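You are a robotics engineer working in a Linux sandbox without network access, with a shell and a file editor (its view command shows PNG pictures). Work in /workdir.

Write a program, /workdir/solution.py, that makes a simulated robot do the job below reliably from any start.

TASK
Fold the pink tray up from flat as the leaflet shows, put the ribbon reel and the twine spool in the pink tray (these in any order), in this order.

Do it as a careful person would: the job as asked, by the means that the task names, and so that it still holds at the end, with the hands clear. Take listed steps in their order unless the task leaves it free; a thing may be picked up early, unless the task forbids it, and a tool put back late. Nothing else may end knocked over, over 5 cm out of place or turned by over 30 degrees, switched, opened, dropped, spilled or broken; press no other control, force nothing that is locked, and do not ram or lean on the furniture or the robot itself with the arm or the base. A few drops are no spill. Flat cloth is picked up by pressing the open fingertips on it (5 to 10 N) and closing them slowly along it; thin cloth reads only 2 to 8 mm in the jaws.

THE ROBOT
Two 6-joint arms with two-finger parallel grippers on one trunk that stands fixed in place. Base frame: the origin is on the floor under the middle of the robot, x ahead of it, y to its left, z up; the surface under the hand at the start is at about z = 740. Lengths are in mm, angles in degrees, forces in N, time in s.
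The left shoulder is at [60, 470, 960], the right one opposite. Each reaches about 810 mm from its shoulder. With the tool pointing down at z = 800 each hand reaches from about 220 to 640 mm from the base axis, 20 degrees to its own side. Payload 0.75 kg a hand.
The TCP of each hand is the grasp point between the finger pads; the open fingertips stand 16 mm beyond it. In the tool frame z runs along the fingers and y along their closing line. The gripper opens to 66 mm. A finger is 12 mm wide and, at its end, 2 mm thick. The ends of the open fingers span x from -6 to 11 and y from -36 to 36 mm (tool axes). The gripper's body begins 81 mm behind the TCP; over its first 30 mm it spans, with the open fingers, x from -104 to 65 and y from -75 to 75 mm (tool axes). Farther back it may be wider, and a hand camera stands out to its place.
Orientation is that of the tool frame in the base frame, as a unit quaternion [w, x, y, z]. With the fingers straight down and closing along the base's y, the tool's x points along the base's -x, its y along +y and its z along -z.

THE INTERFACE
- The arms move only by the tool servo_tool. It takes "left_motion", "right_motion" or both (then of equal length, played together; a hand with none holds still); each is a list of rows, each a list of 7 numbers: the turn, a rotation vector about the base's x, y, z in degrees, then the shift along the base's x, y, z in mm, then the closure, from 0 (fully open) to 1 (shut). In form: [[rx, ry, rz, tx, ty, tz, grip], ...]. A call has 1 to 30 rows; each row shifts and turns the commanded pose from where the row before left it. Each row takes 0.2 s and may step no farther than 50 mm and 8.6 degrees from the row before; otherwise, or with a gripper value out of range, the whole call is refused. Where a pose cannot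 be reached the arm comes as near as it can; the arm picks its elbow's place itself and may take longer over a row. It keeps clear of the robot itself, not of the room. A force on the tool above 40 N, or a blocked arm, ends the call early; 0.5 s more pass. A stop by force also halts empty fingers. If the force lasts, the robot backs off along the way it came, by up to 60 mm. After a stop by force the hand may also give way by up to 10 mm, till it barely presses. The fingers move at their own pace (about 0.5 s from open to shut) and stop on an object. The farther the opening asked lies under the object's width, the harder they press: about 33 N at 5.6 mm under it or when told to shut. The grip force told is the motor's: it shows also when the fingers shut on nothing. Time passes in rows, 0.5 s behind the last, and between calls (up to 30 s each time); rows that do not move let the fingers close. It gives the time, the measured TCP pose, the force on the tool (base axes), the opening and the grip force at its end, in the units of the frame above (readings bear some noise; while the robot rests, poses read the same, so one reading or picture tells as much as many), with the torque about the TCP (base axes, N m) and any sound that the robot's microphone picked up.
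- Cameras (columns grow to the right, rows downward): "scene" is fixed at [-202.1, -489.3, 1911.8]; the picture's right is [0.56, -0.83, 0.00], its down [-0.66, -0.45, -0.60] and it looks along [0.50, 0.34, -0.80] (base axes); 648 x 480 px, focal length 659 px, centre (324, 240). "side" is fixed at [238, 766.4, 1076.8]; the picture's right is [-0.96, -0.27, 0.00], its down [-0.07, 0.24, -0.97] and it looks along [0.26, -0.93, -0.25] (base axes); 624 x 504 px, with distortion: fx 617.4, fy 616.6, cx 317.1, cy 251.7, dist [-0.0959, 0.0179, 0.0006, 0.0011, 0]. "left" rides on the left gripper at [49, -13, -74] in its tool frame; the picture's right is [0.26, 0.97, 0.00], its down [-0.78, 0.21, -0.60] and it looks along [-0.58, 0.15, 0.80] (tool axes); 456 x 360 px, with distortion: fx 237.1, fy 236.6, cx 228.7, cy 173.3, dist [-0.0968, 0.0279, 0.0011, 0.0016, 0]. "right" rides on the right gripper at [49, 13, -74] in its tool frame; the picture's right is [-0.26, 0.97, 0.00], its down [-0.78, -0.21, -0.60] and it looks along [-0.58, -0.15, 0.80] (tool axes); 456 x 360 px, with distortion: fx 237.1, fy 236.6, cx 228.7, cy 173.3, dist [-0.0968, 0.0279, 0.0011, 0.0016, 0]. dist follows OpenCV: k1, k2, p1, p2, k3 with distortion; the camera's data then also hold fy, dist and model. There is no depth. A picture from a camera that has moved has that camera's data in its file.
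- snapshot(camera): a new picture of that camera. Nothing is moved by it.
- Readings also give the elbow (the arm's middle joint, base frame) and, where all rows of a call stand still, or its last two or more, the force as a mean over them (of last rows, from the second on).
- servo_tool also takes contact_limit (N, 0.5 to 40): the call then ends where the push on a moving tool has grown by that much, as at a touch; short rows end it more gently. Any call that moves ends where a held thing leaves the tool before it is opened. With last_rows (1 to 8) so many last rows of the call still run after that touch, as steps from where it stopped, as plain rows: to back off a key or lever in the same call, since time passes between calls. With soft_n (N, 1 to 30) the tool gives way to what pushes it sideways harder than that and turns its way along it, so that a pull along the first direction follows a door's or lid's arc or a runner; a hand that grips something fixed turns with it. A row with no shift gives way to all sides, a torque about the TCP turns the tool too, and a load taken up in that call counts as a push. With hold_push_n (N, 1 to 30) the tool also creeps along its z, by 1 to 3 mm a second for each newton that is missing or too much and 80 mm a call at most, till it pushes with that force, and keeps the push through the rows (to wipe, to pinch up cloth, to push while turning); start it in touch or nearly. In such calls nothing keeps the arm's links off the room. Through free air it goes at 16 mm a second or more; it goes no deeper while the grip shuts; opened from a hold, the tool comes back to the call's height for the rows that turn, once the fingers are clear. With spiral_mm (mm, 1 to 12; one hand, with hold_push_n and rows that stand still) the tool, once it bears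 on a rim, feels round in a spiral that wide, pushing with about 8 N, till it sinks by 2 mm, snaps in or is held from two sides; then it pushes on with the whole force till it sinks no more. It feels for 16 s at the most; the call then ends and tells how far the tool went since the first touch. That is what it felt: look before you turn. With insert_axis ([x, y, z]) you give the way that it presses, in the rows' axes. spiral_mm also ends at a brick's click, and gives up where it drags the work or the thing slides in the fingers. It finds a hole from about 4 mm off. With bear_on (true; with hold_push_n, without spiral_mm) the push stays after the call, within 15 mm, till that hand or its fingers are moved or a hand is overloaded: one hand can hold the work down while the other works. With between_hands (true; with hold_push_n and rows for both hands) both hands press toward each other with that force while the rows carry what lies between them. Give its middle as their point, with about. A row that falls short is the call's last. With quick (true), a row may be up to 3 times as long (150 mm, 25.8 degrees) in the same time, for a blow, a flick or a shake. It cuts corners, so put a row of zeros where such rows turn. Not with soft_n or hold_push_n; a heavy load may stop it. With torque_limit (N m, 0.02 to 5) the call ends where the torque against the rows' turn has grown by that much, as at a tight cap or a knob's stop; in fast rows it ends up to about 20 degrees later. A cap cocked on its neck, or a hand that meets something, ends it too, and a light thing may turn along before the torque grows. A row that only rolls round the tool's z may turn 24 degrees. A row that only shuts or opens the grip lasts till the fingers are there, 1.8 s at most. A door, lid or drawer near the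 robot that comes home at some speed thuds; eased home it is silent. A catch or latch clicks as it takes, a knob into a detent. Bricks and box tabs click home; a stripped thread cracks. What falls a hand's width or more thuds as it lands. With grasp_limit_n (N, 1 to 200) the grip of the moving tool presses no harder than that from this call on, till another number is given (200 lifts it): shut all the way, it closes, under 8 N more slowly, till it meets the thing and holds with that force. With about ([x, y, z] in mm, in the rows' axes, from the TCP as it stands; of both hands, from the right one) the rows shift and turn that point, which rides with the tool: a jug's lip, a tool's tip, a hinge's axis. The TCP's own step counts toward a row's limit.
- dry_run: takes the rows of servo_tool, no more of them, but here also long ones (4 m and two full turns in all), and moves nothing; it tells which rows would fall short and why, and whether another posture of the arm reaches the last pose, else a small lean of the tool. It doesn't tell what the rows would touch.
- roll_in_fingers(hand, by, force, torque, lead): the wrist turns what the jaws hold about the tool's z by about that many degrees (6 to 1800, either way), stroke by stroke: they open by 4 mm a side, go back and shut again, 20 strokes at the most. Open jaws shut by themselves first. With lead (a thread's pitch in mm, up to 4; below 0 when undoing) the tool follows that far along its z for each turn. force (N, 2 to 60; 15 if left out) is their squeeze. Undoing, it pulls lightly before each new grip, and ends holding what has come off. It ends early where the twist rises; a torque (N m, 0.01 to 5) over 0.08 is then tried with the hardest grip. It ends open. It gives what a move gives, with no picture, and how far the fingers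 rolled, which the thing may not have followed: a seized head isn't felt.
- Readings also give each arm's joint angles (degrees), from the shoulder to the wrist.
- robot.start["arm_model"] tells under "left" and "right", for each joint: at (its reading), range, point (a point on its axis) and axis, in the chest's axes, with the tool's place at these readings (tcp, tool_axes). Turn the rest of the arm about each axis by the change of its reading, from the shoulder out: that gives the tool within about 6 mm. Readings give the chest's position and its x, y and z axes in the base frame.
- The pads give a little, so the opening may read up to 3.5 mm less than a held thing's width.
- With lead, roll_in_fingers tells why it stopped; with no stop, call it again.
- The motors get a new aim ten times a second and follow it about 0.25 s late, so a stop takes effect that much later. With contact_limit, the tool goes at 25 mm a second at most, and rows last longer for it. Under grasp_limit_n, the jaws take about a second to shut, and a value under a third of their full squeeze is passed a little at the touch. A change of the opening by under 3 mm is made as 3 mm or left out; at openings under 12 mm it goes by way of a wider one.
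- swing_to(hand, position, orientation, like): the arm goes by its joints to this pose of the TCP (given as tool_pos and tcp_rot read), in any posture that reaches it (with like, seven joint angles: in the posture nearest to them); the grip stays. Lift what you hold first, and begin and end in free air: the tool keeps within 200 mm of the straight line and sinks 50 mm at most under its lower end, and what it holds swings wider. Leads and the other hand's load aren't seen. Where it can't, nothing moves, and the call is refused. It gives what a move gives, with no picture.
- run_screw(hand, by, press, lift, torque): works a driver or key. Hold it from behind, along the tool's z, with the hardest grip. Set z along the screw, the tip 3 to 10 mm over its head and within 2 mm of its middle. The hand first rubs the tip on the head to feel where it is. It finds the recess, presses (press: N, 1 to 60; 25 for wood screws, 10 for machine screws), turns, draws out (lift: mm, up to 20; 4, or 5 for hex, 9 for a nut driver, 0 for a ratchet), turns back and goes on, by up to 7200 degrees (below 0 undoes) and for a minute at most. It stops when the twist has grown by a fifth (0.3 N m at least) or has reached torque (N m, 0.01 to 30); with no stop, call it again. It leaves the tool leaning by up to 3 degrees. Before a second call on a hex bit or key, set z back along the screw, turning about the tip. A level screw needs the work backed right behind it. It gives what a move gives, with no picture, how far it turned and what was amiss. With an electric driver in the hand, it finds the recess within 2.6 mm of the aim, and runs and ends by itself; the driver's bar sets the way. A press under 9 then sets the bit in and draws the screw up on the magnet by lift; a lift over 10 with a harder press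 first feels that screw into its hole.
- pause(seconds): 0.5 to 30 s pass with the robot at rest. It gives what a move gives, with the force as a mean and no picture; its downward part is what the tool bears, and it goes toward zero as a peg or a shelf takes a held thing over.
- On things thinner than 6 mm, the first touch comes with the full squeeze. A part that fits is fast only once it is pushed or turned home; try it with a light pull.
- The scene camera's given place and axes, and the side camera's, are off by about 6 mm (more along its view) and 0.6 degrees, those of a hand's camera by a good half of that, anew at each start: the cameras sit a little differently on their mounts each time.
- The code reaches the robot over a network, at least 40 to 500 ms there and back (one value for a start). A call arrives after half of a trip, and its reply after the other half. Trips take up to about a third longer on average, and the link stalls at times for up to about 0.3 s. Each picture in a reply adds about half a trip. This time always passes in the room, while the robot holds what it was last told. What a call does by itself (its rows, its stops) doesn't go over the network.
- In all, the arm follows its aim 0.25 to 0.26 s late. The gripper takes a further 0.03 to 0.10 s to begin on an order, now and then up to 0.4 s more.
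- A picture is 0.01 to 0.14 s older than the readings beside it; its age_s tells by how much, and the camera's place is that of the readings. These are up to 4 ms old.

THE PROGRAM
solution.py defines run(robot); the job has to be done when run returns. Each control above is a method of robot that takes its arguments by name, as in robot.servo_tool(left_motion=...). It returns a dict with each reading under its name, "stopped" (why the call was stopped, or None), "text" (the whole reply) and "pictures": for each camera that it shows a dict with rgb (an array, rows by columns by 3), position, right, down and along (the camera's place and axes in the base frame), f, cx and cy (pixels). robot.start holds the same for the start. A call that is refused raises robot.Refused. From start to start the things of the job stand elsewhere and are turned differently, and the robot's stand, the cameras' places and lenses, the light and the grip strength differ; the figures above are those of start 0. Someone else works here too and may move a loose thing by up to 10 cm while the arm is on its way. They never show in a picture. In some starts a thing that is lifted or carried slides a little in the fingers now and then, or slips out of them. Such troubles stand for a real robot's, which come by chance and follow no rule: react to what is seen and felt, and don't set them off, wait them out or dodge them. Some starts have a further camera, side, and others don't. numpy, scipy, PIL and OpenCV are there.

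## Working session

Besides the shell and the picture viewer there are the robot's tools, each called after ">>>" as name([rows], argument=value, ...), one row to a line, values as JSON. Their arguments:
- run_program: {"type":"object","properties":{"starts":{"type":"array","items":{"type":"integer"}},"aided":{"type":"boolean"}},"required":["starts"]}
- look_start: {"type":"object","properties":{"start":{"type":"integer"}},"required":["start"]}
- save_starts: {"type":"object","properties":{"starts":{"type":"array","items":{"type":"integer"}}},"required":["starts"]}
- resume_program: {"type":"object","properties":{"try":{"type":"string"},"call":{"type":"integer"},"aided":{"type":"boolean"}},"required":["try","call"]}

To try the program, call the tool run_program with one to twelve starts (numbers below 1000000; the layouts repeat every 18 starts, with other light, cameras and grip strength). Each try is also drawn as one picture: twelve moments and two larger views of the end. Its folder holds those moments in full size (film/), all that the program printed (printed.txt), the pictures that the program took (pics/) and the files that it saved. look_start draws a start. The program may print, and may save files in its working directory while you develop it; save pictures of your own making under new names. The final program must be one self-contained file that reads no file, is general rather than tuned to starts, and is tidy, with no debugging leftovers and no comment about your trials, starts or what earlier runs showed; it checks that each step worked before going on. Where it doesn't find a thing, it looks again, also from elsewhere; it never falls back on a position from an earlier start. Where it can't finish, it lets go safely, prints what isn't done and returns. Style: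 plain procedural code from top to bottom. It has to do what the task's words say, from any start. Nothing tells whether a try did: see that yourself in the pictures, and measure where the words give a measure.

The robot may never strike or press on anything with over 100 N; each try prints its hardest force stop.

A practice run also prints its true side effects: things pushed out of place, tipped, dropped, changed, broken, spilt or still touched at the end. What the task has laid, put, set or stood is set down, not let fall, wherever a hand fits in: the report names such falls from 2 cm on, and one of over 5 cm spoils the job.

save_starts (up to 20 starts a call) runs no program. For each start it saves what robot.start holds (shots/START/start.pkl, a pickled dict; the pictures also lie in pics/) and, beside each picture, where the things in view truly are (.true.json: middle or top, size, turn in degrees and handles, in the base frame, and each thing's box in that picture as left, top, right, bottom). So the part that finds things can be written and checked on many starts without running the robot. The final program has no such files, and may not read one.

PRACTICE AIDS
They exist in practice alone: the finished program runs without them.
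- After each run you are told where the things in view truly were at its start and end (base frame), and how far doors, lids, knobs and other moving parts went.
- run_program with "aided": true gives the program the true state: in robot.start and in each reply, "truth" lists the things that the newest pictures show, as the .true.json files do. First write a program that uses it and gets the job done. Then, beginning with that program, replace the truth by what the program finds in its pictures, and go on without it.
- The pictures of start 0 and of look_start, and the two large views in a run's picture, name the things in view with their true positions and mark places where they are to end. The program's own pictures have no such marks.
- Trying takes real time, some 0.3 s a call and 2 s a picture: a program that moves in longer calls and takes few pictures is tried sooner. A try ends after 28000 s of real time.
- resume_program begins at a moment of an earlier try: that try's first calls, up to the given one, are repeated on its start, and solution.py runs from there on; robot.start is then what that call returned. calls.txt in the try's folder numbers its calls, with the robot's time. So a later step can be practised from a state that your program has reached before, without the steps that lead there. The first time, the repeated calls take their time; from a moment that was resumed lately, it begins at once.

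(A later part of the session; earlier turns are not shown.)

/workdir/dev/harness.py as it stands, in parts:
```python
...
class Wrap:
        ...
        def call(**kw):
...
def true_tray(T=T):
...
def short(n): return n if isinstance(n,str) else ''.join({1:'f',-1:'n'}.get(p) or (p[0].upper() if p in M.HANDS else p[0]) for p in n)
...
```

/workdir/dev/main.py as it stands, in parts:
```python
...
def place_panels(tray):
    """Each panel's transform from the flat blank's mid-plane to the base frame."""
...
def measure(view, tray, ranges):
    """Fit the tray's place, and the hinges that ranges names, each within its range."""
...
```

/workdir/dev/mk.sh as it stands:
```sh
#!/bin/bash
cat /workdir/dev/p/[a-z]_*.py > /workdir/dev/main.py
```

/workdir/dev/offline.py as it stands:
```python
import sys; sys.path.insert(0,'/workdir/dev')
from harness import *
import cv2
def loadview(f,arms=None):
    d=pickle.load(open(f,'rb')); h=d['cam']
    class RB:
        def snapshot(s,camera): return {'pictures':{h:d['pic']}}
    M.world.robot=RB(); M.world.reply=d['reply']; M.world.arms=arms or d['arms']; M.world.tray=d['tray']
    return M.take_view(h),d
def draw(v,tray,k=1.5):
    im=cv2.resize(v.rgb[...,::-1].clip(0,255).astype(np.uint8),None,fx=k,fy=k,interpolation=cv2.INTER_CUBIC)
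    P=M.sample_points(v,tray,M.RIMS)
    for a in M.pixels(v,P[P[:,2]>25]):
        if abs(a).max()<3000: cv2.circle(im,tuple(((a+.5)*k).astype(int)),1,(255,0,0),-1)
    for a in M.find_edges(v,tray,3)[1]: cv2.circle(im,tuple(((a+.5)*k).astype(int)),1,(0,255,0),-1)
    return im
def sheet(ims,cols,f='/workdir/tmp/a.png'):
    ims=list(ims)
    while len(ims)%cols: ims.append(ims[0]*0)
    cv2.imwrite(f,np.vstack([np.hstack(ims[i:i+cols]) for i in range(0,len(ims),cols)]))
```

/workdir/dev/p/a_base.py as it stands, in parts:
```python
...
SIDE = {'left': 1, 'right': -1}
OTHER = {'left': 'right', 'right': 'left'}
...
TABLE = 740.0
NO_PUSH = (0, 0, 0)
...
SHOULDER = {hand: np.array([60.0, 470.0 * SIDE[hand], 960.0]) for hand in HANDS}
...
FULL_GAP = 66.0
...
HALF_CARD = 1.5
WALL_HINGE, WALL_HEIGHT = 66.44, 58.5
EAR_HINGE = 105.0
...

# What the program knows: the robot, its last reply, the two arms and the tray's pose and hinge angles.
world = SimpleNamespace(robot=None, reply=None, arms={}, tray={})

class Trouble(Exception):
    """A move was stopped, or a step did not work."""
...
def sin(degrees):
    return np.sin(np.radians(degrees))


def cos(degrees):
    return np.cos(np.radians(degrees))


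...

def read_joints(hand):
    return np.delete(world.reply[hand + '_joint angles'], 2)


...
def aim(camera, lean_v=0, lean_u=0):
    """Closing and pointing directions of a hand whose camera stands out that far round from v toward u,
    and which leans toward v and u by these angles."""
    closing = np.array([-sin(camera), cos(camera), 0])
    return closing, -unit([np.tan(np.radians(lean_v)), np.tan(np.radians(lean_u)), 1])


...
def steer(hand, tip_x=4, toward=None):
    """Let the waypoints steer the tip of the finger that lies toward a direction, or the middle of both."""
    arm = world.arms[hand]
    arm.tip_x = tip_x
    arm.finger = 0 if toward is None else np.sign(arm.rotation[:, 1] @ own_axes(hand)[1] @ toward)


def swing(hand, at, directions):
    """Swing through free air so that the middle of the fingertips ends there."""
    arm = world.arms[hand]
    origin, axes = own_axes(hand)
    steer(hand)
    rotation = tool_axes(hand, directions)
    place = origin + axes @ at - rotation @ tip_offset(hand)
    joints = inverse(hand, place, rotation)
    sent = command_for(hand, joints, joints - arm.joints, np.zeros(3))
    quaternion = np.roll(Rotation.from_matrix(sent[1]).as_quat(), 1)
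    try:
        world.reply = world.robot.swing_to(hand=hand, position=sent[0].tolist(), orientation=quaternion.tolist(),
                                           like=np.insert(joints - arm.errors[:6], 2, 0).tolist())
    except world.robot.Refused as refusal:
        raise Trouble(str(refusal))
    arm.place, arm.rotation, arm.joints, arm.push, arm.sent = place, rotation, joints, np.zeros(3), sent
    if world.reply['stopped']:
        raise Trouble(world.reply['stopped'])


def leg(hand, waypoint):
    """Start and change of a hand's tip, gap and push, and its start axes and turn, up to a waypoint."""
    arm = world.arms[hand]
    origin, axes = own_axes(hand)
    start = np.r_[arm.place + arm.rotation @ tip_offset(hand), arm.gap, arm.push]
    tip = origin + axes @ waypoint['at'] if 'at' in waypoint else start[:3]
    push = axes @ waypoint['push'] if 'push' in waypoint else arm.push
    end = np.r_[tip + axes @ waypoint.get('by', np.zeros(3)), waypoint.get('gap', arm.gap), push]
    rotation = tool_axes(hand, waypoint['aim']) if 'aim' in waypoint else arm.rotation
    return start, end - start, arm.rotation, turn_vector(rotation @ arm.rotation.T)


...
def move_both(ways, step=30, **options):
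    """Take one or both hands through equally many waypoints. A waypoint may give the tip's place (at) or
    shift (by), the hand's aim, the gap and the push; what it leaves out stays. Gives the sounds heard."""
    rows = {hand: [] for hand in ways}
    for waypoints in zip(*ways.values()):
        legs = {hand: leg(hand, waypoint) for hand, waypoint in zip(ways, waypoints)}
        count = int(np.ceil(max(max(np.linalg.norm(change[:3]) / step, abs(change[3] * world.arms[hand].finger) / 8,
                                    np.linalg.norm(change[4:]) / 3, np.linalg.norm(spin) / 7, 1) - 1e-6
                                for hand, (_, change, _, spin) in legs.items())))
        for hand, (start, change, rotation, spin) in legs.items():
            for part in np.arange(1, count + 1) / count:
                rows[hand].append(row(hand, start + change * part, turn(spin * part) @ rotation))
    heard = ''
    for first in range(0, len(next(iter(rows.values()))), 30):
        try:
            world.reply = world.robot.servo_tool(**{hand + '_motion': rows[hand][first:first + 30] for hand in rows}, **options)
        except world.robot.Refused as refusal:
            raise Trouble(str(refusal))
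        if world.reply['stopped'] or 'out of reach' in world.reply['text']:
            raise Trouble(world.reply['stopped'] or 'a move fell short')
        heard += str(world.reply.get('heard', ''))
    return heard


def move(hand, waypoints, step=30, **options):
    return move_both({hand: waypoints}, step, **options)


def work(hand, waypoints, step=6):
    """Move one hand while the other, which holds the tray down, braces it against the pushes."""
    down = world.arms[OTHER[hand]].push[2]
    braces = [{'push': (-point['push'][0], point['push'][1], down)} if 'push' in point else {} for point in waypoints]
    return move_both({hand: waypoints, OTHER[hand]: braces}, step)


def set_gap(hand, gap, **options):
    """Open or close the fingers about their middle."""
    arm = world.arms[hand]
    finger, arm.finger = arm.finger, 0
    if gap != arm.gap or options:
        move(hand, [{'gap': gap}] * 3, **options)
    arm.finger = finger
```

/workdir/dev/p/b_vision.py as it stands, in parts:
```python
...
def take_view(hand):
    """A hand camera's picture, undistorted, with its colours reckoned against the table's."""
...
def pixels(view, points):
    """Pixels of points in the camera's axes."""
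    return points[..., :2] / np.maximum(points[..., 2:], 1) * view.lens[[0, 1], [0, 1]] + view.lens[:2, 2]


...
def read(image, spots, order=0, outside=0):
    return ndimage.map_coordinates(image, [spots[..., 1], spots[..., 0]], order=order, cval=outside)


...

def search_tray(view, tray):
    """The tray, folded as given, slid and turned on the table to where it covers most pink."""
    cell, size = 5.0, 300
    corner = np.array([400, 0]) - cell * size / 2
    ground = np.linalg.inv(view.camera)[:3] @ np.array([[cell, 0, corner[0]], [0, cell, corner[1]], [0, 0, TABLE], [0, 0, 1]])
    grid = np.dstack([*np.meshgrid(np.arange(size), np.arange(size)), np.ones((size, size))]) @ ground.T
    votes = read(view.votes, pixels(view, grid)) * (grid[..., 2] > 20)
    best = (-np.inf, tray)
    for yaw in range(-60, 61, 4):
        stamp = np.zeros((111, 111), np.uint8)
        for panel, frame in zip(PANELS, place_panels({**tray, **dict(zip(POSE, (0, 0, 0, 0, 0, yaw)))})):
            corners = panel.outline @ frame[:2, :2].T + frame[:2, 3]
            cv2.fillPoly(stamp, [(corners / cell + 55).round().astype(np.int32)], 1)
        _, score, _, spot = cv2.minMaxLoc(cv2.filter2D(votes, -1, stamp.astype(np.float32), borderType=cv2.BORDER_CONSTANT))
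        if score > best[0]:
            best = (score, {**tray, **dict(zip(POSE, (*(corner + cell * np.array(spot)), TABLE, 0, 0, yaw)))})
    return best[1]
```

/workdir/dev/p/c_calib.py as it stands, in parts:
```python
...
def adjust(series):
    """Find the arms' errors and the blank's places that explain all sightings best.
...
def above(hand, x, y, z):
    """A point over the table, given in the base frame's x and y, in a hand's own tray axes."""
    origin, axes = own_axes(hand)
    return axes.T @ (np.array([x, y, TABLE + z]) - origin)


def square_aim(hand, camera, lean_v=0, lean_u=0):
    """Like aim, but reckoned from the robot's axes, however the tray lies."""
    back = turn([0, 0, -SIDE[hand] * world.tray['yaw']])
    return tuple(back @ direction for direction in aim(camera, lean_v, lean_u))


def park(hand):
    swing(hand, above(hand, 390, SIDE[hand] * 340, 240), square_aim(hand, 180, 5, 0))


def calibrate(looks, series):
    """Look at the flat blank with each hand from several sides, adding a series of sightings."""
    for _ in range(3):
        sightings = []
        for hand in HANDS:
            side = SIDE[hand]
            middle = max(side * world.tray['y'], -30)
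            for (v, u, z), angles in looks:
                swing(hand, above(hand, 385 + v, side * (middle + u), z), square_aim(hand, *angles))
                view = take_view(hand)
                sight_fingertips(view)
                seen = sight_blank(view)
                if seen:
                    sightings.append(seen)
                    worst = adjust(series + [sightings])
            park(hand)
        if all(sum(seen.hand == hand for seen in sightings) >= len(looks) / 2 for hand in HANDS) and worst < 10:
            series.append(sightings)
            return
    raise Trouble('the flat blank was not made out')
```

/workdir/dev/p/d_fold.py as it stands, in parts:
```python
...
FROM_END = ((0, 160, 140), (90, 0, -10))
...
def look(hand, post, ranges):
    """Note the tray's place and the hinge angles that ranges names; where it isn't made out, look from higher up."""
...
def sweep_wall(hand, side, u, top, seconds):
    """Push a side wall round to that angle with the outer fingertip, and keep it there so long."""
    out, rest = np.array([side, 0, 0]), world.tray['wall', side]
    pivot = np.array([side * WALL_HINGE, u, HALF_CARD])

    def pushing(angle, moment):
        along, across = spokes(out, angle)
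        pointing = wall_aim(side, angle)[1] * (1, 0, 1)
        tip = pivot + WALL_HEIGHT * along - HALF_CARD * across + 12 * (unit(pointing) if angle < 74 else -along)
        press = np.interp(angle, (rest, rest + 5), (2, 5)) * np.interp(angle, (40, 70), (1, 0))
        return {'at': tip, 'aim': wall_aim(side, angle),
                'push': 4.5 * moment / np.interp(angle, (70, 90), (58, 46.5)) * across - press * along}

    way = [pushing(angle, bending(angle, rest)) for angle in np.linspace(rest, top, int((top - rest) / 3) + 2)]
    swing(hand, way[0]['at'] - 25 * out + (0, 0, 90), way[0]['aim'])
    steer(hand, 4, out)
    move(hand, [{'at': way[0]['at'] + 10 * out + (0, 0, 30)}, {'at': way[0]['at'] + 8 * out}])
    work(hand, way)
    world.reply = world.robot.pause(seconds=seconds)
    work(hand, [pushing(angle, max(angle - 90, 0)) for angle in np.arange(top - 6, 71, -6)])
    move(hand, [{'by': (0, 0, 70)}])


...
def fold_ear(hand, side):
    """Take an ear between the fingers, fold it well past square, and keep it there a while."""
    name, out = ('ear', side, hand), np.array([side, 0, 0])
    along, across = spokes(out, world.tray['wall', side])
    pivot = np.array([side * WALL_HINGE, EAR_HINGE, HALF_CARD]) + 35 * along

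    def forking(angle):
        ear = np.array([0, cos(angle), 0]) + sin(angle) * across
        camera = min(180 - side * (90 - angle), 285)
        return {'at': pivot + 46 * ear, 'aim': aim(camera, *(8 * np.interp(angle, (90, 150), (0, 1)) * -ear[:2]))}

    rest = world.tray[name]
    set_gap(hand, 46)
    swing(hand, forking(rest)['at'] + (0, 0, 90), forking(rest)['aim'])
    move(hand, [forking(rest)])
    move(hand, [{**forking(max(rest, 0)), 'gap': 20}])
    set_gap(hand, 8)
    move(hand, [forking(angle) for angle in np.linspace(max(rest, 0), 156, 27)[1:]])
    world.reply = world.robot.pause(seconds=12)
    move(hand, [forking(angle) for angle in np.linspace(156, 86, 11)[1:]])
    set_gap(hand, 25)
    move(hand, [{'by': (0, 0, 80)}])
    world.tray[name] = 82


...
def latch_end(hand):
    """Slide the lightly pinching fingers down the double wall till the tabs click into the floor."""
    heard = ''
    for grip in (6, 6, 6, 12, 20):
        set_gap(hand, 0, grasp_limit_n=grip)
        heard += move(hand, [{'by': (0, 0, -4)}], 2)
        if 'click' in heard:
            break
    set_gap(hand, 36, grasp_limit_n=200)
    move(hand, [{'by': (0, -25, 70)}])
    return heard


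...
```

```bash
cd /workdir; python3 - <<'E'
p='dev/p/b_vision.py'; s=open(p).read()
old=s[s.index("def search_tray(view, tray):"):s.index("    best = (-np.inf, tray)")]
new='''def from_above(view, image, corner, cell, size, height):
    """A view's image laid onto a square grid that lies so high over the table; 0 where the camera doesn't see."""
    ground = np.linalg.inv(view.camera)[:3] @ np.array([[cell, 0, corner[0]], [0, cell, corner[1]], [0, 0, TABLE + height], [0, 0, 1]])
    grid = np.dstack([*np.meshgrid(np.arange(size), np.arange(size)), np.ones((size, size))]) @ ground.T
    return read(image.astype(np.float32), pixels(view, grid), 1) * (grid[..., 2] > 20)


def search_tray(view, tray):
    """The tray, folded as given, slid and turned on the table to where it covers most pink."""
    cell, corner = 5.0, np.array([-350, -750])
    votes = from_above(view, view.votes, corner, cell, 300, 0)
'''
s=s.replace(old,new); open(p,'w').write(s)

p='dev/p/a_base.py'; s=open(p).read()
s=s.replace('''# What the program knows: the robot, its last reply, the two arms and the tray's pose and hinge angles.
world = SimpleNamespace(robot=None, reply=None, arms={}, tray={})''','''# What the program knows: the robot, its last reply, the clicks heard, the two arms, the tray's pose and hinge angles,
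# and the series of sightings of the flat blank.
world = SimpleNamespace(robot=None, reply=None, clicks=0, arms={}, tray={}, series=[])''')
s=s.replace('''def read_joints(hand):''','''def call(control, **arguments):
    """Use one of the robot's controls, and note its reply."""
    try:
        world.reply = control(**arguments)
    except world.robot.Refused as refusal:
        raise Trouble(str(refusal))
    world.clicks += str(world.reply.get('heard')).count('click')
    if world.reply['stopped'] or 'out of reach' in world.reply['text']:
        raise Trouble(world.reply['stopped'] or 'a move fell short')


def read_joints(hand):''')
old=s[s.index("    try:\n        world.reply = world.robot.swing_to"):s.index("def leg(")]
s=s.replace(old,'''    arm.place, arm.rotation, arm.joints, arm.push, arm.sent = place, rotation, joints, np.zeros(3), sent
    call(world.robot.swing_to, hand=hand, position=sent[0].tolist(), orientation=quaternion.tolist(),
         like=np.insert(joints - arm.errors[:6], 2, 0).tolist())


''')
old=s[s.index("    heard = ''\n"):s.index("def move(hand")]
s=s.replace(old,'''    for first in range(0, len(next(iter(rows.values()))), 30):
        call(world.robot.servo_tool, **{hand + '_motion': rows[hand][first:first + 30] for hand in rows}, **options)


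''').replace(" what it leaves out stays. Gives the sounds heard."," what it leaves out stays.")
s=s.replace("    return move_both({hand: waypoints}, step, **options)","    move_both({hand: waypoints}, step, **options)").replace("    return move_both({hand: waypoints, OTHER","    move_both({hand: waypoints, OTHER")
open(p,'w').write(s)

p='dev/p/c_calib.py'; s=open(p).read()
s=s.replace("def calibrate(looks, series):","def calibrate(looks):").replace("adjust(series + [sightings])","adjust(world.series + [sightings])").replace("            series.append(sightings)","            world.series.append(sightings)")
open(p,'w').write(s)

p='dev/p/d_fold.py'; s=open(p).read()
s=s.replace("world.reply = world.robot.pause(seconds=seconds)","call(world.robot.pause, seconds=seconds)").replace("world.reply = world.robot.pause(seconds=12)","call(world.robot.pause, seconds=12)")
open(p,'w').write(s)
E
cat > dev/p/e_things.py <<'E'


# ---------------------------------------------------------------- the reel and the spool

# Each thing's size, the radius and the colour of its top (red and blue against green), and the end of the tray it goes to.
REEL = SimpleNamespace(name='ribbon reel', width=52, height=20, face=23, red=(0.6, 3), blue=(-0.3, 0.6), end='left')
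SPOOL = SimpleNamespace(name='twine spool', width=40, height=30, face=20, red=(0.02, 0.4), blue=(-0.7, -0.16), end='right')

# Looks for a thing: the fingertips' x, their y toward the hand's own side, and the hand's aim.
SEARCH_LOOKS = [((390, 340), (180, 5, 0)), ((440, 300), (250, 0, 0)), ((380, 440), (130, 0, 0)), ((330, 180), (220, 0, 0)),
                ((430, 90), (140, -10, 10))]


def spot_thing(view, thing, floor=0):
    """The place at which a view shows a thing's round top; None if it doesn't."""
    coloured = ((view.red > thing.red[0]) & (view.red < thing.red[1])
                & (view.blue > thing.blue[0]) & (view.blue < thing.blue[1]))
    corner = view.camera[:2, 3] - 350
    seen, found = (from_above(view, image * (1 - view.dark), corner, 1, 700, floor + thing.height) for image in (1, coloured))
    radius, shares = np.hypot(*np.mgrid[-36:37, -36:37]), []
    for inner, outer in ((7, thing.face), (thing.face, thing.face + 9)):
        ring = ((radius > inner) & (radius <= outer)).astype(np.float32)
        shares.append(cv2.filter2D(found, -1, ring) / np.maximum(cv2.filter2D(seen, -1, ring), 0.7 * ring.sum()))
    _, score, _, spot = cv2.minMaxLoc(shares[0] - shares[1])
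    return corner + spot if score > 0.6 else None


def find_thing(thing):
    """Look for a thing with either hand, from place after place."""
    for hand in (thing.end, OTHER[thing.end]):
        set_gap(hand, FULL_GAP)
        for (x, y), angles in SEARCH_LOOKS:
            swing(hand, above(hand, x, SIDE[hand] * y, 230), square_aim(hand, *angles))
            place = spot_thing(take_view(hand), thing)
            if place is not None:
                park(hand)
                return place
        park(hand)
    raise Trouble(f'the {thing.name} was not found')


def in_tray(place):
    v, u, _ = above('left', *place, 0)
    return abs(v) < WALL_HINGE and abs(u) < EAR_HINGE


def leaning(camera, lean):
    """The aim of a hand that leans toward its camera."""
    return aim(camera, *np.degrees(np.arctan(np.tan(np.radians(lean)) * np.array([cos(camera), sin(camera)]))))


def grip_aims(hand, place):
    """The hand's aims for taking a thing at that place and for setting it down level in the tray:
    straight down, or leaning back toward the shoulder where that is out of reach."""
    back = above(hand, *SHOULDER[hand][:2], 0) - above(hand, *place, 0)
    lean = np.degrees(np.arcsin(np.clip((np.linalg.norm(back) - 570) / 216, 0, 0.5)))
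    if lean == 0:
        return square_aim(hand, 265), aim(265)
    return leaning(np.degrees(np.arctan2(back[1], back[0])), lean), leaning(90, lean)


def holds(hand, thing):
    return world.arms[hand].gap == 0 and abs(world.reply[hand + '_finger_gap'] - thing.width + 2) < 7


def take_thing(hand, thing, place):
    """Come down over a thing, looking again on the way, and grip it."""
    set_gap(hand, FULL_GAP)
    swing(hand, above(hand, *place, 170), grip_aims(hand, place)[0])
    steer(hand, 2)
    for height in (100, thing.height + 30, thing.height + 30, thing.height + 30):
        move(hand, [{'at': above(hand, *place, height), 'aim': grip_aims(hand, place)[0]}], 20)
        expected, place = place, spot_thing(take_view(hand), thing)
        if place is None:
            raise Trouble(f'the {thing.name} is no longer there')
        if height < 100 and np.linalg.norm(place - expected) < 5:
            break
    else:
        raise Trouble(f'the {thing.name} does not stay put')
    move(hand, [{'at': above(hand, *place, 3), 'aim': grip_aims(hand, place)[0]}], 10)
    set_gap(hand, 0, grasp_limit_n=12)
    move(hand, [{}] * 2)
    if not holds(hand, thing):
        raise Trouble(f'the {thing.name} is not in the fingers')
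    return place


def set_down(hand, thing, at, directions):
    """Lift a held thing over the tray's walls, carry it there, lower it till it stands, and let go."""
    move(hand, [{'by': (0, 0, 85)}, {'at': np.add(at, (0, 0, 85)), 'aim': directions}, {'at': np.add(at, (0, 0, 15))}], 20)
    if not holds(hand, thing):
        raise Trouble(f'the {thing.name} slipped out of the fingers')
    move(hand, [{'at': at}, {'push': (0, 0, -2)}], 4)
    set_gap(hand, thing.width + 13, grasp_limit_n=200)
    move(hand, [{'push': NO_PUSH}, {'by': (0, 0, 110)}], 20)


def is_put(thing):
    """Whether a thing is seen to stand in the tray."""
    hand = thing.end
    for post in (((0, 40, 120), (265, 0, 0)), ((0, -20, 150), (90, 0, 10))):
        set_gap(hand, FULL_GAP)
        swing(hand, post[0], aim(*post[1]))
        place = spot_thing(take_view(hand), thing, 2 * HALF_CARD)
        if place is not None:
            break
    park(hand)
    return place is not None and in_tray(place)


def put_thing(thing):
    """Find a thing and set it down on the tray's floor, toward one end."""
    look(thing.end, FROM_END, {})
    park(thing.end)
    place = find_thing(thing)
    if not in_tray(place):
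        hand = 'left' if place[1] > 0 else 'right'
        place = take_thing(hand, thing, place)
        set_down(hand, thing, (0, 42 if hand == thing.end else -42, 5), grip_aims(hand, place)[1])
        park(hand)
    if not is_put(thing):
        raise Trouble(f'the {thing.name} is not seen in the tray')
E
dev/mk.sh
cat > /tmp/s.py <<'E'
import sys; sys.path.insert(0,'/workdir/dev')
from offline import *
import time
for r in sorted(glob.glob('/workdir/runs/049_start*')):
    for f in sorted(glob.glob(r+'/v0*.pkl')):
        v,d=loadview(f); o=''
        for th in (M.REEL,M.SPOOL):
            t=time.time(); p=M.spot_thing(v,th); t=time.time()-t
            if p is not None:
                tr=d['truth'].get(th.name); o+=f" {th.name[:3]} {(p-tr['centre'][:2]).round() if tr else p}"
        if o: print(f[-15:-4],v.hand[0],o,end=' ;')
    print(t)
E
python3 /tmp/s.py
```

```text
start1/v002 r  twi [ 2. 15.] ;start1/v003 l  rib [ 9. -1.] twi [-277.  769.] ;start1/v004 l  rib [-15.  15.] ;start1/v005 l  rib [-4.  7.] ;start1/v007 r  twi [13. 20.] ;start1/v009 r  twi [ 7. -1.] ;start1/v011 r  twi [-316.  228.] ;start1/v012 r  twi [-316.  229.] ;start1/v013 l  twi [-295.  457.] ;start1/v018 l  rib [-2.  5.] ;start1/v019 l  rib [-0.  6.] ;start1/v020 l  rib [-2.  4.] ;start1/v021 l  rib [-2.  4.] ;start1/v029 r  twi [1. 5.] ;start1/v030 r  twi [2. 8.] ;start1/v031 r  twi [-313.  229.] ;start1/v032 r  twi [-313.  229.] ;start1/v033 r  twi [-312.  231.] ;start1/v034 r  twi [-309.  229.] ;start1/v035 r  twi [-310.  228.] ;start1/v036 r  twi [-264.  226.] ;start1/v037 r  twi [-263.  228.] ;start1/v038 r  twi [-263.  229.] ;start1/v040 r  twi [-261.  228.] ;start1/v041 r  twi [-263.  228.] ;start1/v042 r  twi [-301.  237.] ;start1/v043 r  twi [-299.  236.] ;start1/v044 r  twi [-300.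  236.] ;start1/v045 r  twi [-299.  235.] ;start1/v046 r  twi [-300.  235.] ;start1/v047 l  rib [-2.  3.] twi [-301.  565.] ;start1/v048 l  rib [-2.  2.] twi [-300.  563.] ;start1/v049 l  rib [-2.  3.] twi [-299.  564.] ;start1/v050 l  rib [-1.  3.] twi [-299.  563.] ;start1/v051 l  rib [-3.  3.] twi [-301.  564.] ;start1/v052 l  rib [-1.  3.] ;start1/v053 l  rib [-2.  4.] ;start1/v054 l  rib [-2.  3.] ;start1/v055 l  rib [-1.  4.] ;0.16756057739257812
start4/v001 l  rib [ -3. -11.] twi [118. 830.] ;start4/v002 r  twi [ 4. -8.] ;start4/v003 l  rib [-8. -6.] ;start4/v006 l  rib [4. 6.] ;start4/v007 r  twi [23. -6.] ;start4/v010 r  twi [14.  6.] ;start4/v019 l  rib [1. 4.] ;start4/v020 l  rib [2. 8.] ;start4/v021 l  rib [2. 8.] ;start4/v028 r  twi [7. 6.] ;start4/v030 r  twi [9. 8.] ;0.1772325038909912
start9/v001 l  rib [-24.  -5.] ;start9/v002 r  twi [ 14. -24.] ;start9/v008 r  twi [-268.  315.] ;start9/v011 r  twi [-270.  135.] ;start9/v019 l  rib [13.  3.] ;start9/v020 l  rib [12.  4.] twi [-253.  416.] ;start9/v028 r  twi [ 6. -6.] ;start9/v029 r  twi [ 6. -7.] ;start9/v030 r  twi [-269.  152.] ;start9/v031 r  twi [-267.  150.] ;start9/v032 r  twi [-270.  152.] ;start9/v033 r  twi [-264.  152.] ;start9/v034 r  twi [-263.  151.] ;start9/v041 r  twi [-270.  159.] ;start9/v042 r  twi [-267.  159.] ;start9/v043 r  twi [-268.  158.] ;start9/v044 r  twi [-267.  158.] ;start9/v045 r  twi [-267.  158.] ;start9/v046 l  twi [-256.  484.] ;start9/v047 l  twi [-262.  485.] ;start9/v048 l  twi [-262.  485.] ;start9/v049 l  twi [-262.  485.] ;start9/v050 l  twi [-263.  484.] ;0.17340087890625
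```

```bash
cd /workdir; python3 - <<'E'
p='dev/p/e_things.py'; s=open(p).read()
s=s.replace("""    radius, shares = np.hypot""","""    _, patches, sizes, _ = cv2.connectedComponentsWithStats((found > 0.5).astype(np.uint8))
    found *= sizes[patches, cv2.CC_STAT_AREA] < 1.8 * np.pi * thing.face ** 2
    radius, shares = np.hypot""")
open(p,'w').write(s)
E
dev/mk.sh; cat > /tmp/s.py <<'E'
import sys; sys.path.insert(0,'/workdir/dev')
from offline import *
n=0
for r in sorted(glob.glob('/workdir/runs/04[239]_start*'))+['/workdir/runs/050_start1']:
    for f in sorted(glob.glob(r+'/v0*.pkl')):
        v,d=loadview(f); o=''
        for th in (M.REEL,M.SPOOL):
            p=M.spot_thing(v,th)
            if p is not None:
                tr=d['truth'].get(th.name); n+=1
                if not tr or abs(p-tr['centre'][:2]).max()>35: print(f[14:],th.name,p)
print(n)
E
python3 /tmp/s.py
```

```text
042_start1/v020.pkl twine spool [ 237.7 -109.6]
042_start1/v022.pkl twine spool [226.5  80.8]
042_start16/v001.pkl twine spool [550.9 465.4]
042_start16/v004.pkl twine spool [187.6  61.1]
042_start16/v008.pkl twine spool [ 186.9 -343.1]
042_start16/v019.pkl twine spool [189.4 336.3]
042_start16/v028.pkl twine spool [ 197.2 -355.8]
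042_start9/v008.pkl twine spool [186.2 -11.2]
042_start9/v019.pkl twine spool [203.   98.2]
042_start9/v020.pkl twine spool [197.1 -41.9]
043_start1/v011.pkl twine spool [ 243.4 -163.5]
043_start1/v012.pkl twine spool [ 243.5 -164.1]
043_start1/v022.pkl twine spool [237.7 -89.3]
043_start1/v024.pkl twine spool [229.7  92.1]
043_start1/v032.pkl twine spool [ 245.1 -165.5]
043_start17/v003.pkl twine spool [226.  353.6]
043_start17/v004.pkl twine spool [237.3  59.7]
043_start17/v011.pkl twine spool [ 220.9 -167.2]
043_start17/v012.pkl twine spool [ 224.7 -167. ]
043_start17/v024.pkl ribbon reel [444.3 165.8]
043_start17/v024.pkl twine spool [233.3  84.8]
043_start17/v031.pkl twine spool [ 235.  -176.1]
043_start17/v032.pkl twine spool [ 235.2 -178.8]
043_start9/v008.pkl twine spool [189.4 -16.1]
043_start9/v011.pkl twine spool [ 187.6 -165.1]
043_start9/v012.pkl twine spool [ 187.8 -164.9]
043_start9/v021.pkl twine spool [204.2 102.6]
043_start9/v022.pkl twine spool [199.9 -50.3]
043_start9/v031.pkl twine spool [ 191.8 -161.2]
043_start9/v032.pkl twine spool [ 190.9 -161.5]
043_start9/v033.pkl twine spool [ 192.5 -159.9]
043_start9/v034.pkl twine spool [ 194.7 -157.9]
049_start1/v011.pkl twine spool [ 189.5 -179.6]
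049_start1/v012.pkl twine spool [ 188.3 -179.2]
049_start1/v013.pkl twine spool [210.1  50. ]
049_start1/v031.pkl twine spool [ 192.4 -178.6]
049_start1/v032.pkl twine spool [ 192.8 -178.5]
049_start1/v033.pkl twine spool [ 192.6 -177.2]
049_start1/v034.pkl twine spool [ 196.5 -178.7]
049_start1/v035.pkl twine spool [ 194.9 -179.6]
049_start1/v036.pkl twine spool [ 240.6 -182. ]
049_start1/v037.pkl twine spool [ 241.9 -179.8]
049_start1/v038.pkl twine spool [ 242.4 -179.3]
049_start1/v040.pkl twine spool [ 243.6 -180.5]
049_start1/v041.pkl twine spool [ 241.5 -180.1]
049_start1/v042.pkl twine spool [ 203.7 -170.7]
049_start1/v043.pkl twine spool [ 206.2 -172.4]
049_start1/v044.pkl twine spool [ 205.4 -171.9]
049_start1/v045.pkl twine spool [ 206.3 -172.7]
049_start1/v046.pkl twine spool [ 204.6 -172.8]
049_start1/v047.pkl twine spool [203.9 156.8]
049_start1/v048.pkl twine spool [204.6 155.2]
049_start1/v049.pkl twine spool [206.7 156.2]
049_start1/v050.pkl twine spool [205.9 155.2]
049_start1/v051.pkl twine spool [204.3 155.9]
049_start9/v008.pkl twine spool [190.  -14.1]
049_start9/v011.pkl twine spool [ 187.8 -193.6]
049_start9/v020.pkl twine spool [205.1  86.7]
049_start9/v030.pkl twine spool [ 188.5 -177.5]
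049_start9/v031.pkl twine spool [ 191.2 -179. ]
049_start9/v032.pkl twine spool [ 188. -177.]
049_start9/v033.pkl twine spool [ 194.4 -176.9]
049_start9/v034.pkl twine spool [ 195.  -177.5]
049_start9/v041.pkl twine spool [ 187.8 -171.1]
049_start9/v042.pkl twine spool [ 191.4 -171.1]
049_start9/v043.pkl twine spool [ 189.8 -170.6]
049_start9/v044.pkl twine spool [ 191.1 -170.8]
049_start9/v045.pkl twine spool [ 191.4 -171.2]
049_start9/v046.pkl twine spool [201.8 154.7]
049_start9/v047.pkl twine spool [195.5 155.7]
049_start9/v049.pkl twine spool [196.2 155.9]
049_start9/v050.pkl twine spool [195.3 155.3]
050_start1/v001.pkl twine spool [204.  155.9]
050_start1/v004.pkl twine spool [202.6 155.3]
050_start1/v005.pkl twine spool [ 208.1 -175.7]
050_start1/v008.pkl twine spool [ 201.8 -173.5]
190
```

```bash
cd /workdir; cat > /tmp/s.py <<'E'
import sys; sys.path.insert(0,'/workdir/dev')
from offline import *
ims=[]
for f,th in (('049_start1/v044',M.SPOOL),('042_start16/v001',M.SPOOL),('043_start17/v024',M.REEL)):
    v,d=loadview(f'/workdir/runs/{f}.pkl'); p=M.spot_thing(v,th); im=v.rgb[...,::-1].clip(0,255).astype(np.uint8).copy()
    c=M.pixels(v,(np.linalg.inv(v.camera)@[*p,740+th.height,1])[:3]); cv2.circle(im,tuple(c.astype(int)),25,(255,0,0)); print(d['truth'][th.name]['centre'])
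    m=((v.red > th.red[0]) & (v.red < th.red[1])& (v.blue > th.blue[0]) & (v.blue < th.blue[1]))
    ims+=[im,np.dstack([m*255,v.dark*128,m*255]).astype(np.uint8)]
sheet(ims[::2]+ims[1::2],3)
E
python3 /tmp/s.py
```

```text
[505.0, -408.0, 755.0]
[428.0, -477.0, 755.0]
[462.0, 222.0, 750.0]
```

View /workdir/tmp/a.png

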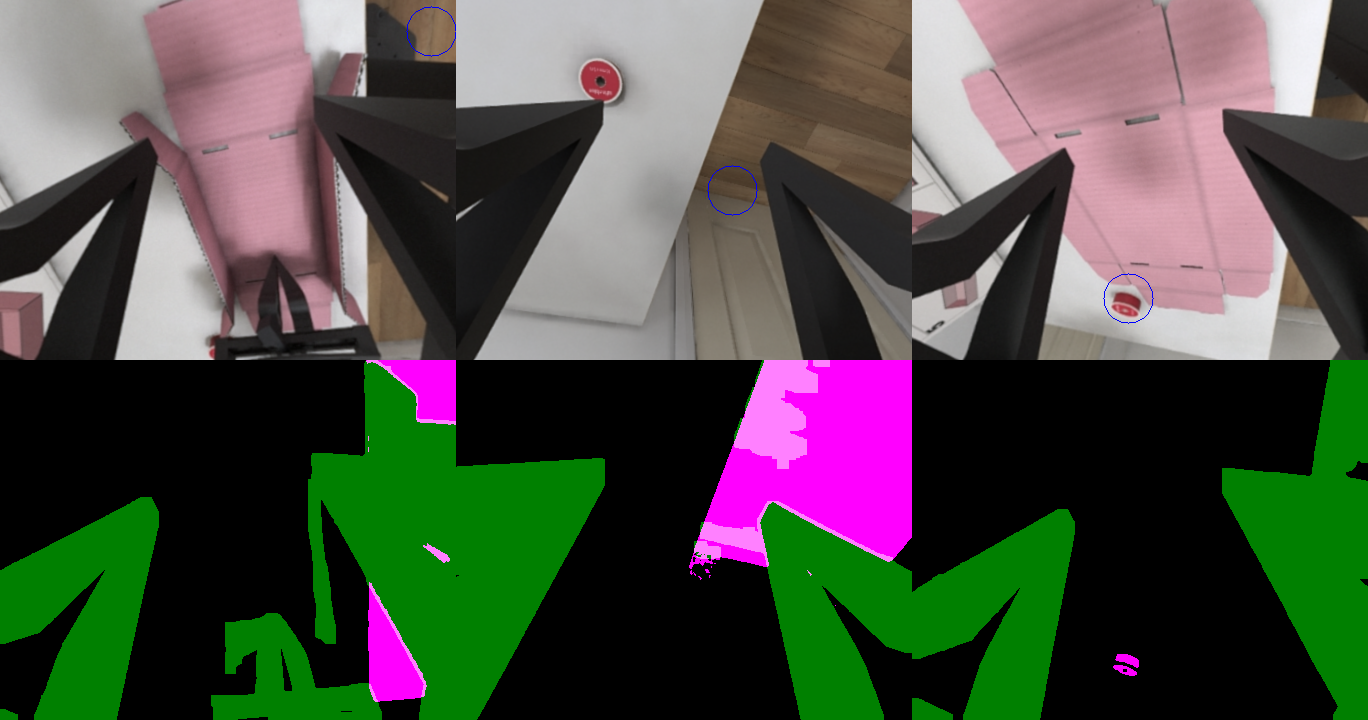

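```bash
cd /workdir; python3 - <<'E'
p='dev/p/e_things.py'; s=open(p).read()
old=s[s.index("    radius, shares = np.hypot"):s.index("def find_thing")]
new='''    radius = np.hypot(*np.mgrid[-36:37, -36:37])
    face, rim = (ring / ring.sum() for ring in ((radius > 7) & (radius <= thing.face), abs(radius - thing.face - 5) < 5))
    score = (cv2.filter2D(found, -1, face) / np.maximum(cv2.filter2D(seen, -1, face), 0.7) - cv2.filter2D(found, -1, rim))
    _, best, _, spot = cv2.minMaxLoc(score * (cv2.filter2D(seen - found, -1, rim) > 0.5))
    return corner + spot if best > 0.6 else None


'''
s=s.replace(old,new).replace("""    _, patches, sizes, _ = cv2.connectedComponentsWithStats((found > 0.5).astype(np.uint8))
    found *= sizes[patches, cv2.CC_STAT_AREA] < 1.8 * np.pi * thing.face ** 2
""","")
open(p,'w').write(s)
E
dev/mk.sh; cat > /tmp/s.py <<'E'
import sys; sys.path.insert(0,'/workdir/dev')
from offline import *
n=0
for r in sorted(glob.glob('/workdir/runs/04[239]_start*'))+['/workdir/runs/050_start1']:
    for f in sorted(glob.glob(r+'/v0*.pkl')):
        v,d=loadview(f); o=''
        for th in (M.REEL,M.SPOOL):
            p=M.spot_thing(v,th)
            if p is not None:
                tr=d['truth'].get(th.name); n+=1
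                if not tr or abs(p-tr['centre'][:2]).max()>35: print(f[14:],th.name,p)
            elif f[-7:-4]==('001' if th is M.REEL else '002') and '050' not in f: print('miss',f[14:])
print(n)
E
python3 /tmp/s.py | tail -20
```

```text
miss 042_start1/v001.pkl
042_start1/v022.pkl twine spool [227.5  82.8]
042_start16/v028.pkl twine spool [ 199.2 -357.8]
042_start4/v001.pkl twine spool [505.3 462.3]
miss 043_start1/v001.pkl
043_start1/v024.pkl twine spool [230.7  93.1]
043_start17/v024.pkl ribbon reel [444.3 167.8]
043_start17/v024.pkl twine spool [235.3  85.8]
043_start4/v001.pkl twine spool [505.2 463.3]
miss 049_start1/v001.pkl
049_start1/v003.pkl twine spool [441.4 455.4]
049_start4/v001.pkl twine spool [505.2 463.3]
116
```

```bash
cd /workdir; python3 - <<'E'
p='dev/p/e_things.py'; s=open(p).read()
old=s[s.index("def spot_thing"):s.index("def find_thing")]
new='''def spot_thing(view, thing, floor=0):
    """The place at which a view shows a thing's round top, with table or tray around it; None if it doesn't."""
    coloured = ((view.red > thing.red[0]) & (view.red < thing.red[1])
                & (view.blue > thing.blue[0]) & (view.blue < thing.blue[1]))
    corner = view.camera[:2, 3] - 300
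    seen, found, ground = (from_above(view, image * (1 - view.dark), corner, 1, 600, floor + thing.height)
                           for image in (1, coloured, ~coloured & (view.blue > -0.13)))
    radius = np.hypot(*np.mgrid[-36:37, -36:37])
    face, rim = (ring / ring.sum() for ring in ((radius > 7) & (radius <= thing.face), abs(radius - thing.face - 5) < 5))
    score = cv2.filter2D(found, -1, face) / np.maximum(cv2.filter2D(seen, -1, face), 0.7) - cv2.filter2D(found, -1, rim)
    _, best, _, spot = cv2.minMaxLoc(score * (cv2.filter2D(ground, -1, rim) > 0.45))
    return corner + spot if best > 0.65 else None


'''
s=s.replace(old,new)
open(p,'w').write(s)
E
dev/mk.sh; python3 /tmp/s.py | tail -20
```

```text
miss 042_start1/v001.pkl
042_start1/v022.pkl twine spool [226.5  81.8]
042_start16/v028.pkl twine spool [ 198.2 -356.8]
miss 043_start1/v001.pkl
043_start1/v024.pkl twine spool [229.7  92.1]
miss 043_start17/v001.pkl
043_start17/v024.pkl twine spool [233.3  85.8]
miss 049_start1/v001.pkl
103
```

```bash
cd /workdir; cat > /tmp/s2.py <<'E'
import sys; sys.path.insert(0,'/workdir/dev')
from offline import *
L=[]; o=cv2.minMaxLoc
def mm(a): r=o(a); L.append(r[1]); return r
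M.cv2.minMaxLoc=mm
R={}
for r in sorted(glob.glob('/workdir/runs/04[239]_start*'))+['/workdir/runs/050_start1']:
    for f in sorted(glob.glob(r+'/v0*.pkl')):
        v,d=loadview(f)
        for th in (M.REEL,M.SPOOL):
            p=M.spot_thing(v,th)
            if p is not None:
                tr=d['truth'].get(th.name); ok=bool(tr and abs(p-tr['centre'][:2]).max()<35)
                R.setdefault((th.name,ok),[]).append(round(L[-1],2))
for k,v in R.items(): print(k,sorted(v))
E
python3 /tmp/s2.py
```

```text
('twine spool', True) [0.67, 0.72, 0.72, 0.73, 0.83, 0.84, 0.87, 0.91, 0.91, 0.91, 0.91, 0.91, 0.92, 0.92, 0.92, 0.92, 0.92, 0.92, 0.92, 0.92, 0.92, 0.93, 0.93, 0.93, 0.93, 0.93, 0.93, 0.93, 0.93, 0.93, 0.93, 0.93, 0.94, 0.94, 0.95, 0.95, 0.96]
('ribbon reel', True) [0.65, 0.67, 0.74, 0.75, 0.78, 0.8, 0.8, 0.81, 0.81, 0.82, 0.82, 0.82, 0.82, 0.83, 0.84, 0.84, 0.84, 0.84, 0.84, 0.85, 0.85, 0.85, 0.85, 0.86, 0.87, 0.87, 0.88, 0.89, 0.89, 0.89, 0.9, 0.9, 0.9, 0.9, 0.9, 0.9, 0.91, 0.91, 0.91, 0.91, 0.91, 0.91, 0.91, 0.91, 0.91, 0.91, 0.91, 0.91, 0.91, 0.91, 0.91, 0.91, 0.91, 0.92, 0.92, 0.92, 0.92, 0.92, 0.92, 0.92, 0.93, 0.93]
('twine spool', False) [0.75, 0.77, 0.77, 0.79]
```

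```bash
cd /workdir; cat > /tmp/s2.py <<'E'
import sys; sys.path.insert(0,'/workdir/dev')
from offline import *
ims=[]
for f in ('049_start1/v045','049_start1/v046','049_start9/v049','050_start1/v004','050_start1/v008','050_start1/v005'):
    v,d=loadview(f'/workdir/runs/{f}.pkl'); ims.append(cv2.resize(v.rgb[...,::-1].clip(0,255).astype(np.uint8),None,fx=1.3,fy=1.3))
sheet(ims,3)
E
python3 /tmp/s2.py
```

```text
(no output)
```

View /workdir/tmp/a.png

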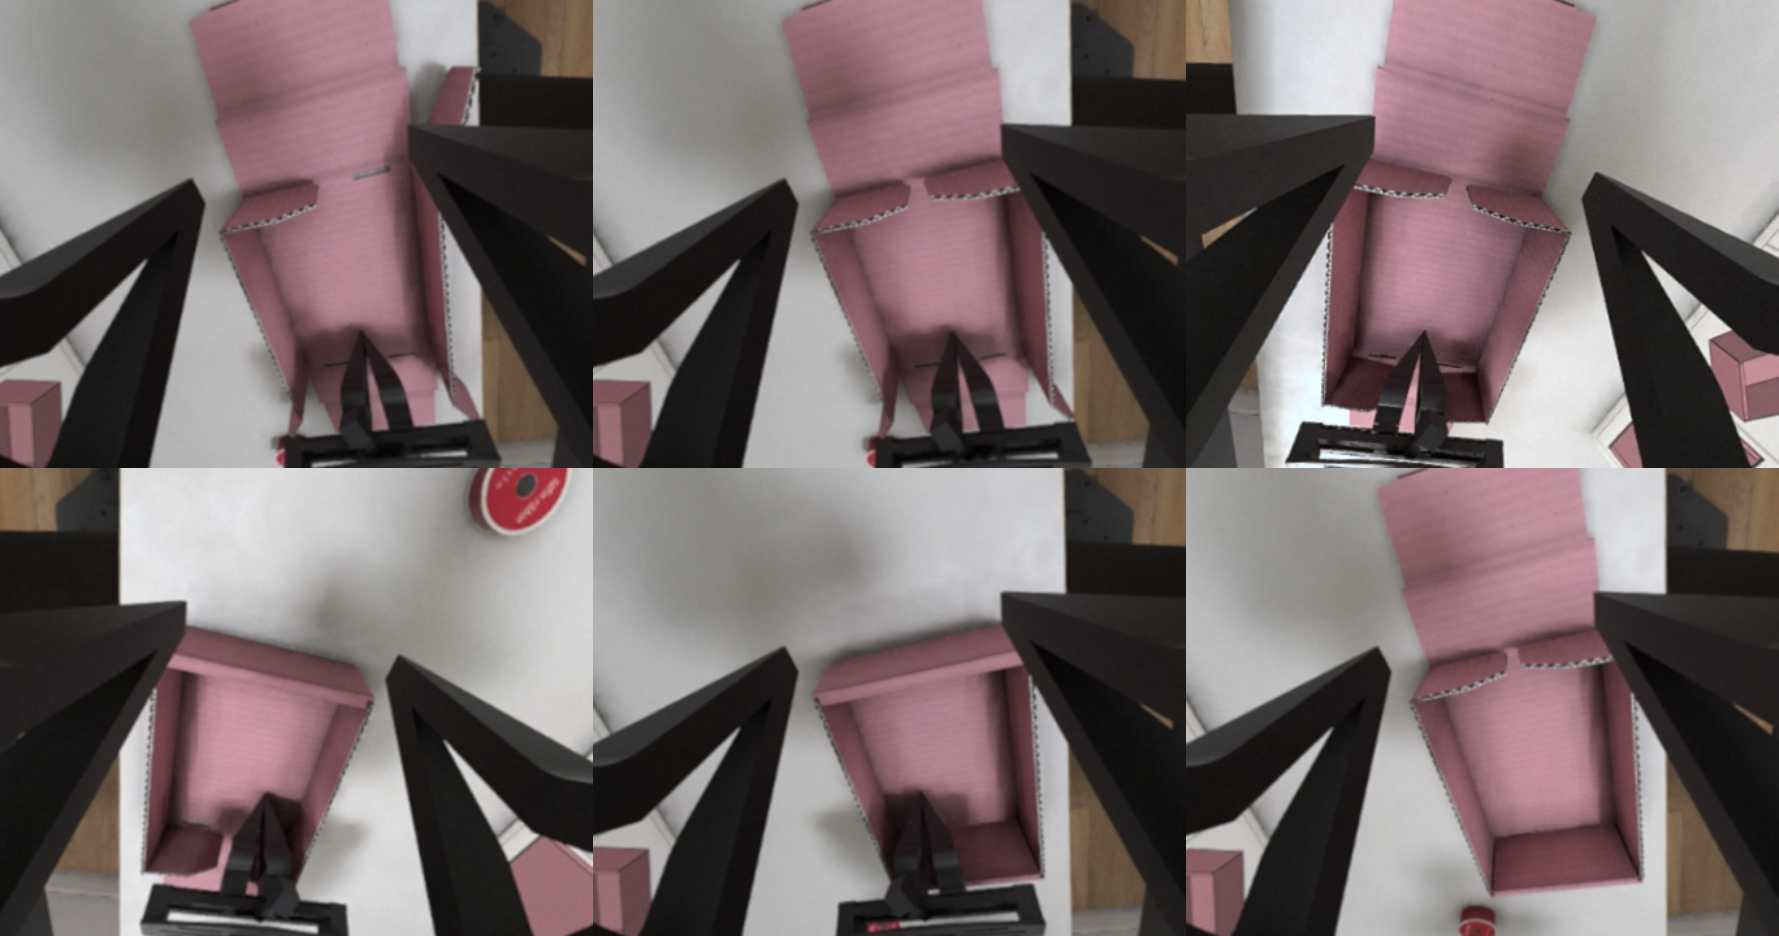

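```bash
cd /workdir; cat > /tmp/s2.py <<'E'
import sys; sys.path.insert(0,'/workdir/dev')
from offline import *
def ear_angle(view,tray,name):
    grey=cv2.GaussianBlur(cv2.morphologyEx(view.red,cv2.MORPH_BLACKHAT,np.ones((9,9),np.uint8)),(0,0),1.2)*(1-view.dark)
    number=M.HINGES.index(name)+1
    edge=np.linspace(*M.PANELS[number].outline[1:3],12)[3:]
    pts=np.c_[edge,np.zeros(len(edge)),np.ones(len(edge))]
    A=np.arange(-60,131,2); S=[]
    for a in A:
        P=pts@(np.linalg.inv(view.camera)@M.place_panels({**tray,name:a})[number])[:3].T
        S.append(np.median(M.read(grey,M.pixels(view,P),1)))
    return A[np.argmax(S)],max(S)
for r in ('049_start1','049_start4','049_start9'):
  for n in range(42,52):
    v,d=loadview(f'/workdir/runs/{r}/v{n:03d}.pkl'); t=true_tray(d['truth'])
    tr={**d['tray'],**{k:a for k,a in t.items() if k not in M.POSE}}
    tr,m=M.measure(v,tr,{})
    print(r[-1],n,' '.join(f"{short(k)} {t['ear',s,v.hand]:.0f}:{ear_angle(v,tr,k)[0]} {ear_angle(v,tr,k)[1]:.2f}" for s in (1,-1) for k in [('ear',s,v.hand)]),end=' | ' if n%2==0 else '\n')
E
python3 /tmp/s2.py
```

```text
1 42 efR -30:28 0.01 enR -27:60 0.01 | 1 43 efR -30:26 0.01 enR -27:60 0.01
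1 44 efR -30:28 0.01 enR -27:62 0.01 | 1 45 efR 90:90 0.22 enR -27:62 0.00
1 46 efR 90:92 0.22 enR 88:88 0.19 | 1 47 efL -30:40 0.02 enL -27:114 0.00
1 48 efL -30:42 0.01 enL -27:128 0.01 | 1 49 efL 90:92 0.21 enL -27:110 0.00
1 50 efL 90:90 0.21 enL 87:86 0.18 | 1 51 efL 90:90 0.21 enL 87:86 0.21
4 42 efR -26:54 0.01 enR -29:56 0.01 | 4 43 efR -26:36 0.01 enR -29:56 0.01
4 44 efR -26:66 0.01 enR -29:62 0.00 | 4 45 efR 88:88 0.20 enR -29:56 0.01
4 46 efR 88:88 0.19 enR 87:86 0.13 | 4 47 efL -26:62 0.01 enL -29:112 0.01
4 48 efL -26:50 0.01 enL -29:126 0.01 | 4 49 efL 89:88 0.21 enL -29:100 0.01
4 50 efL 89:90 0.21 enL 90:90 0.25 | 4 51 efL 89:90 0.21 enL 90:90 0.26
9 42 efR -28:24 0.01 enR -30:130 0.00 | 9 43 efR -28:22 0.01 enR -30:116 0.00
9 44 efR 89:90 0.18 enR -30:110 0.00 | 9 45 efR 89:90 0.18 enR 89:86 0.11
9 46 efL -28:46 0.02 enL -30:68 0.01 | 9 47 efL -28:76 0.01 enL -30:82 0.00
9 48 efL 90:90 0.22 enL -30:98 0.00 | 9 49 efL 90:90 0.23 enL 88:88 0.23
9 50 efL 90:90 0.22 enL 88:88 0.25 | 9 51 efL 90:86 0.09 enL 88:88 0.24
```

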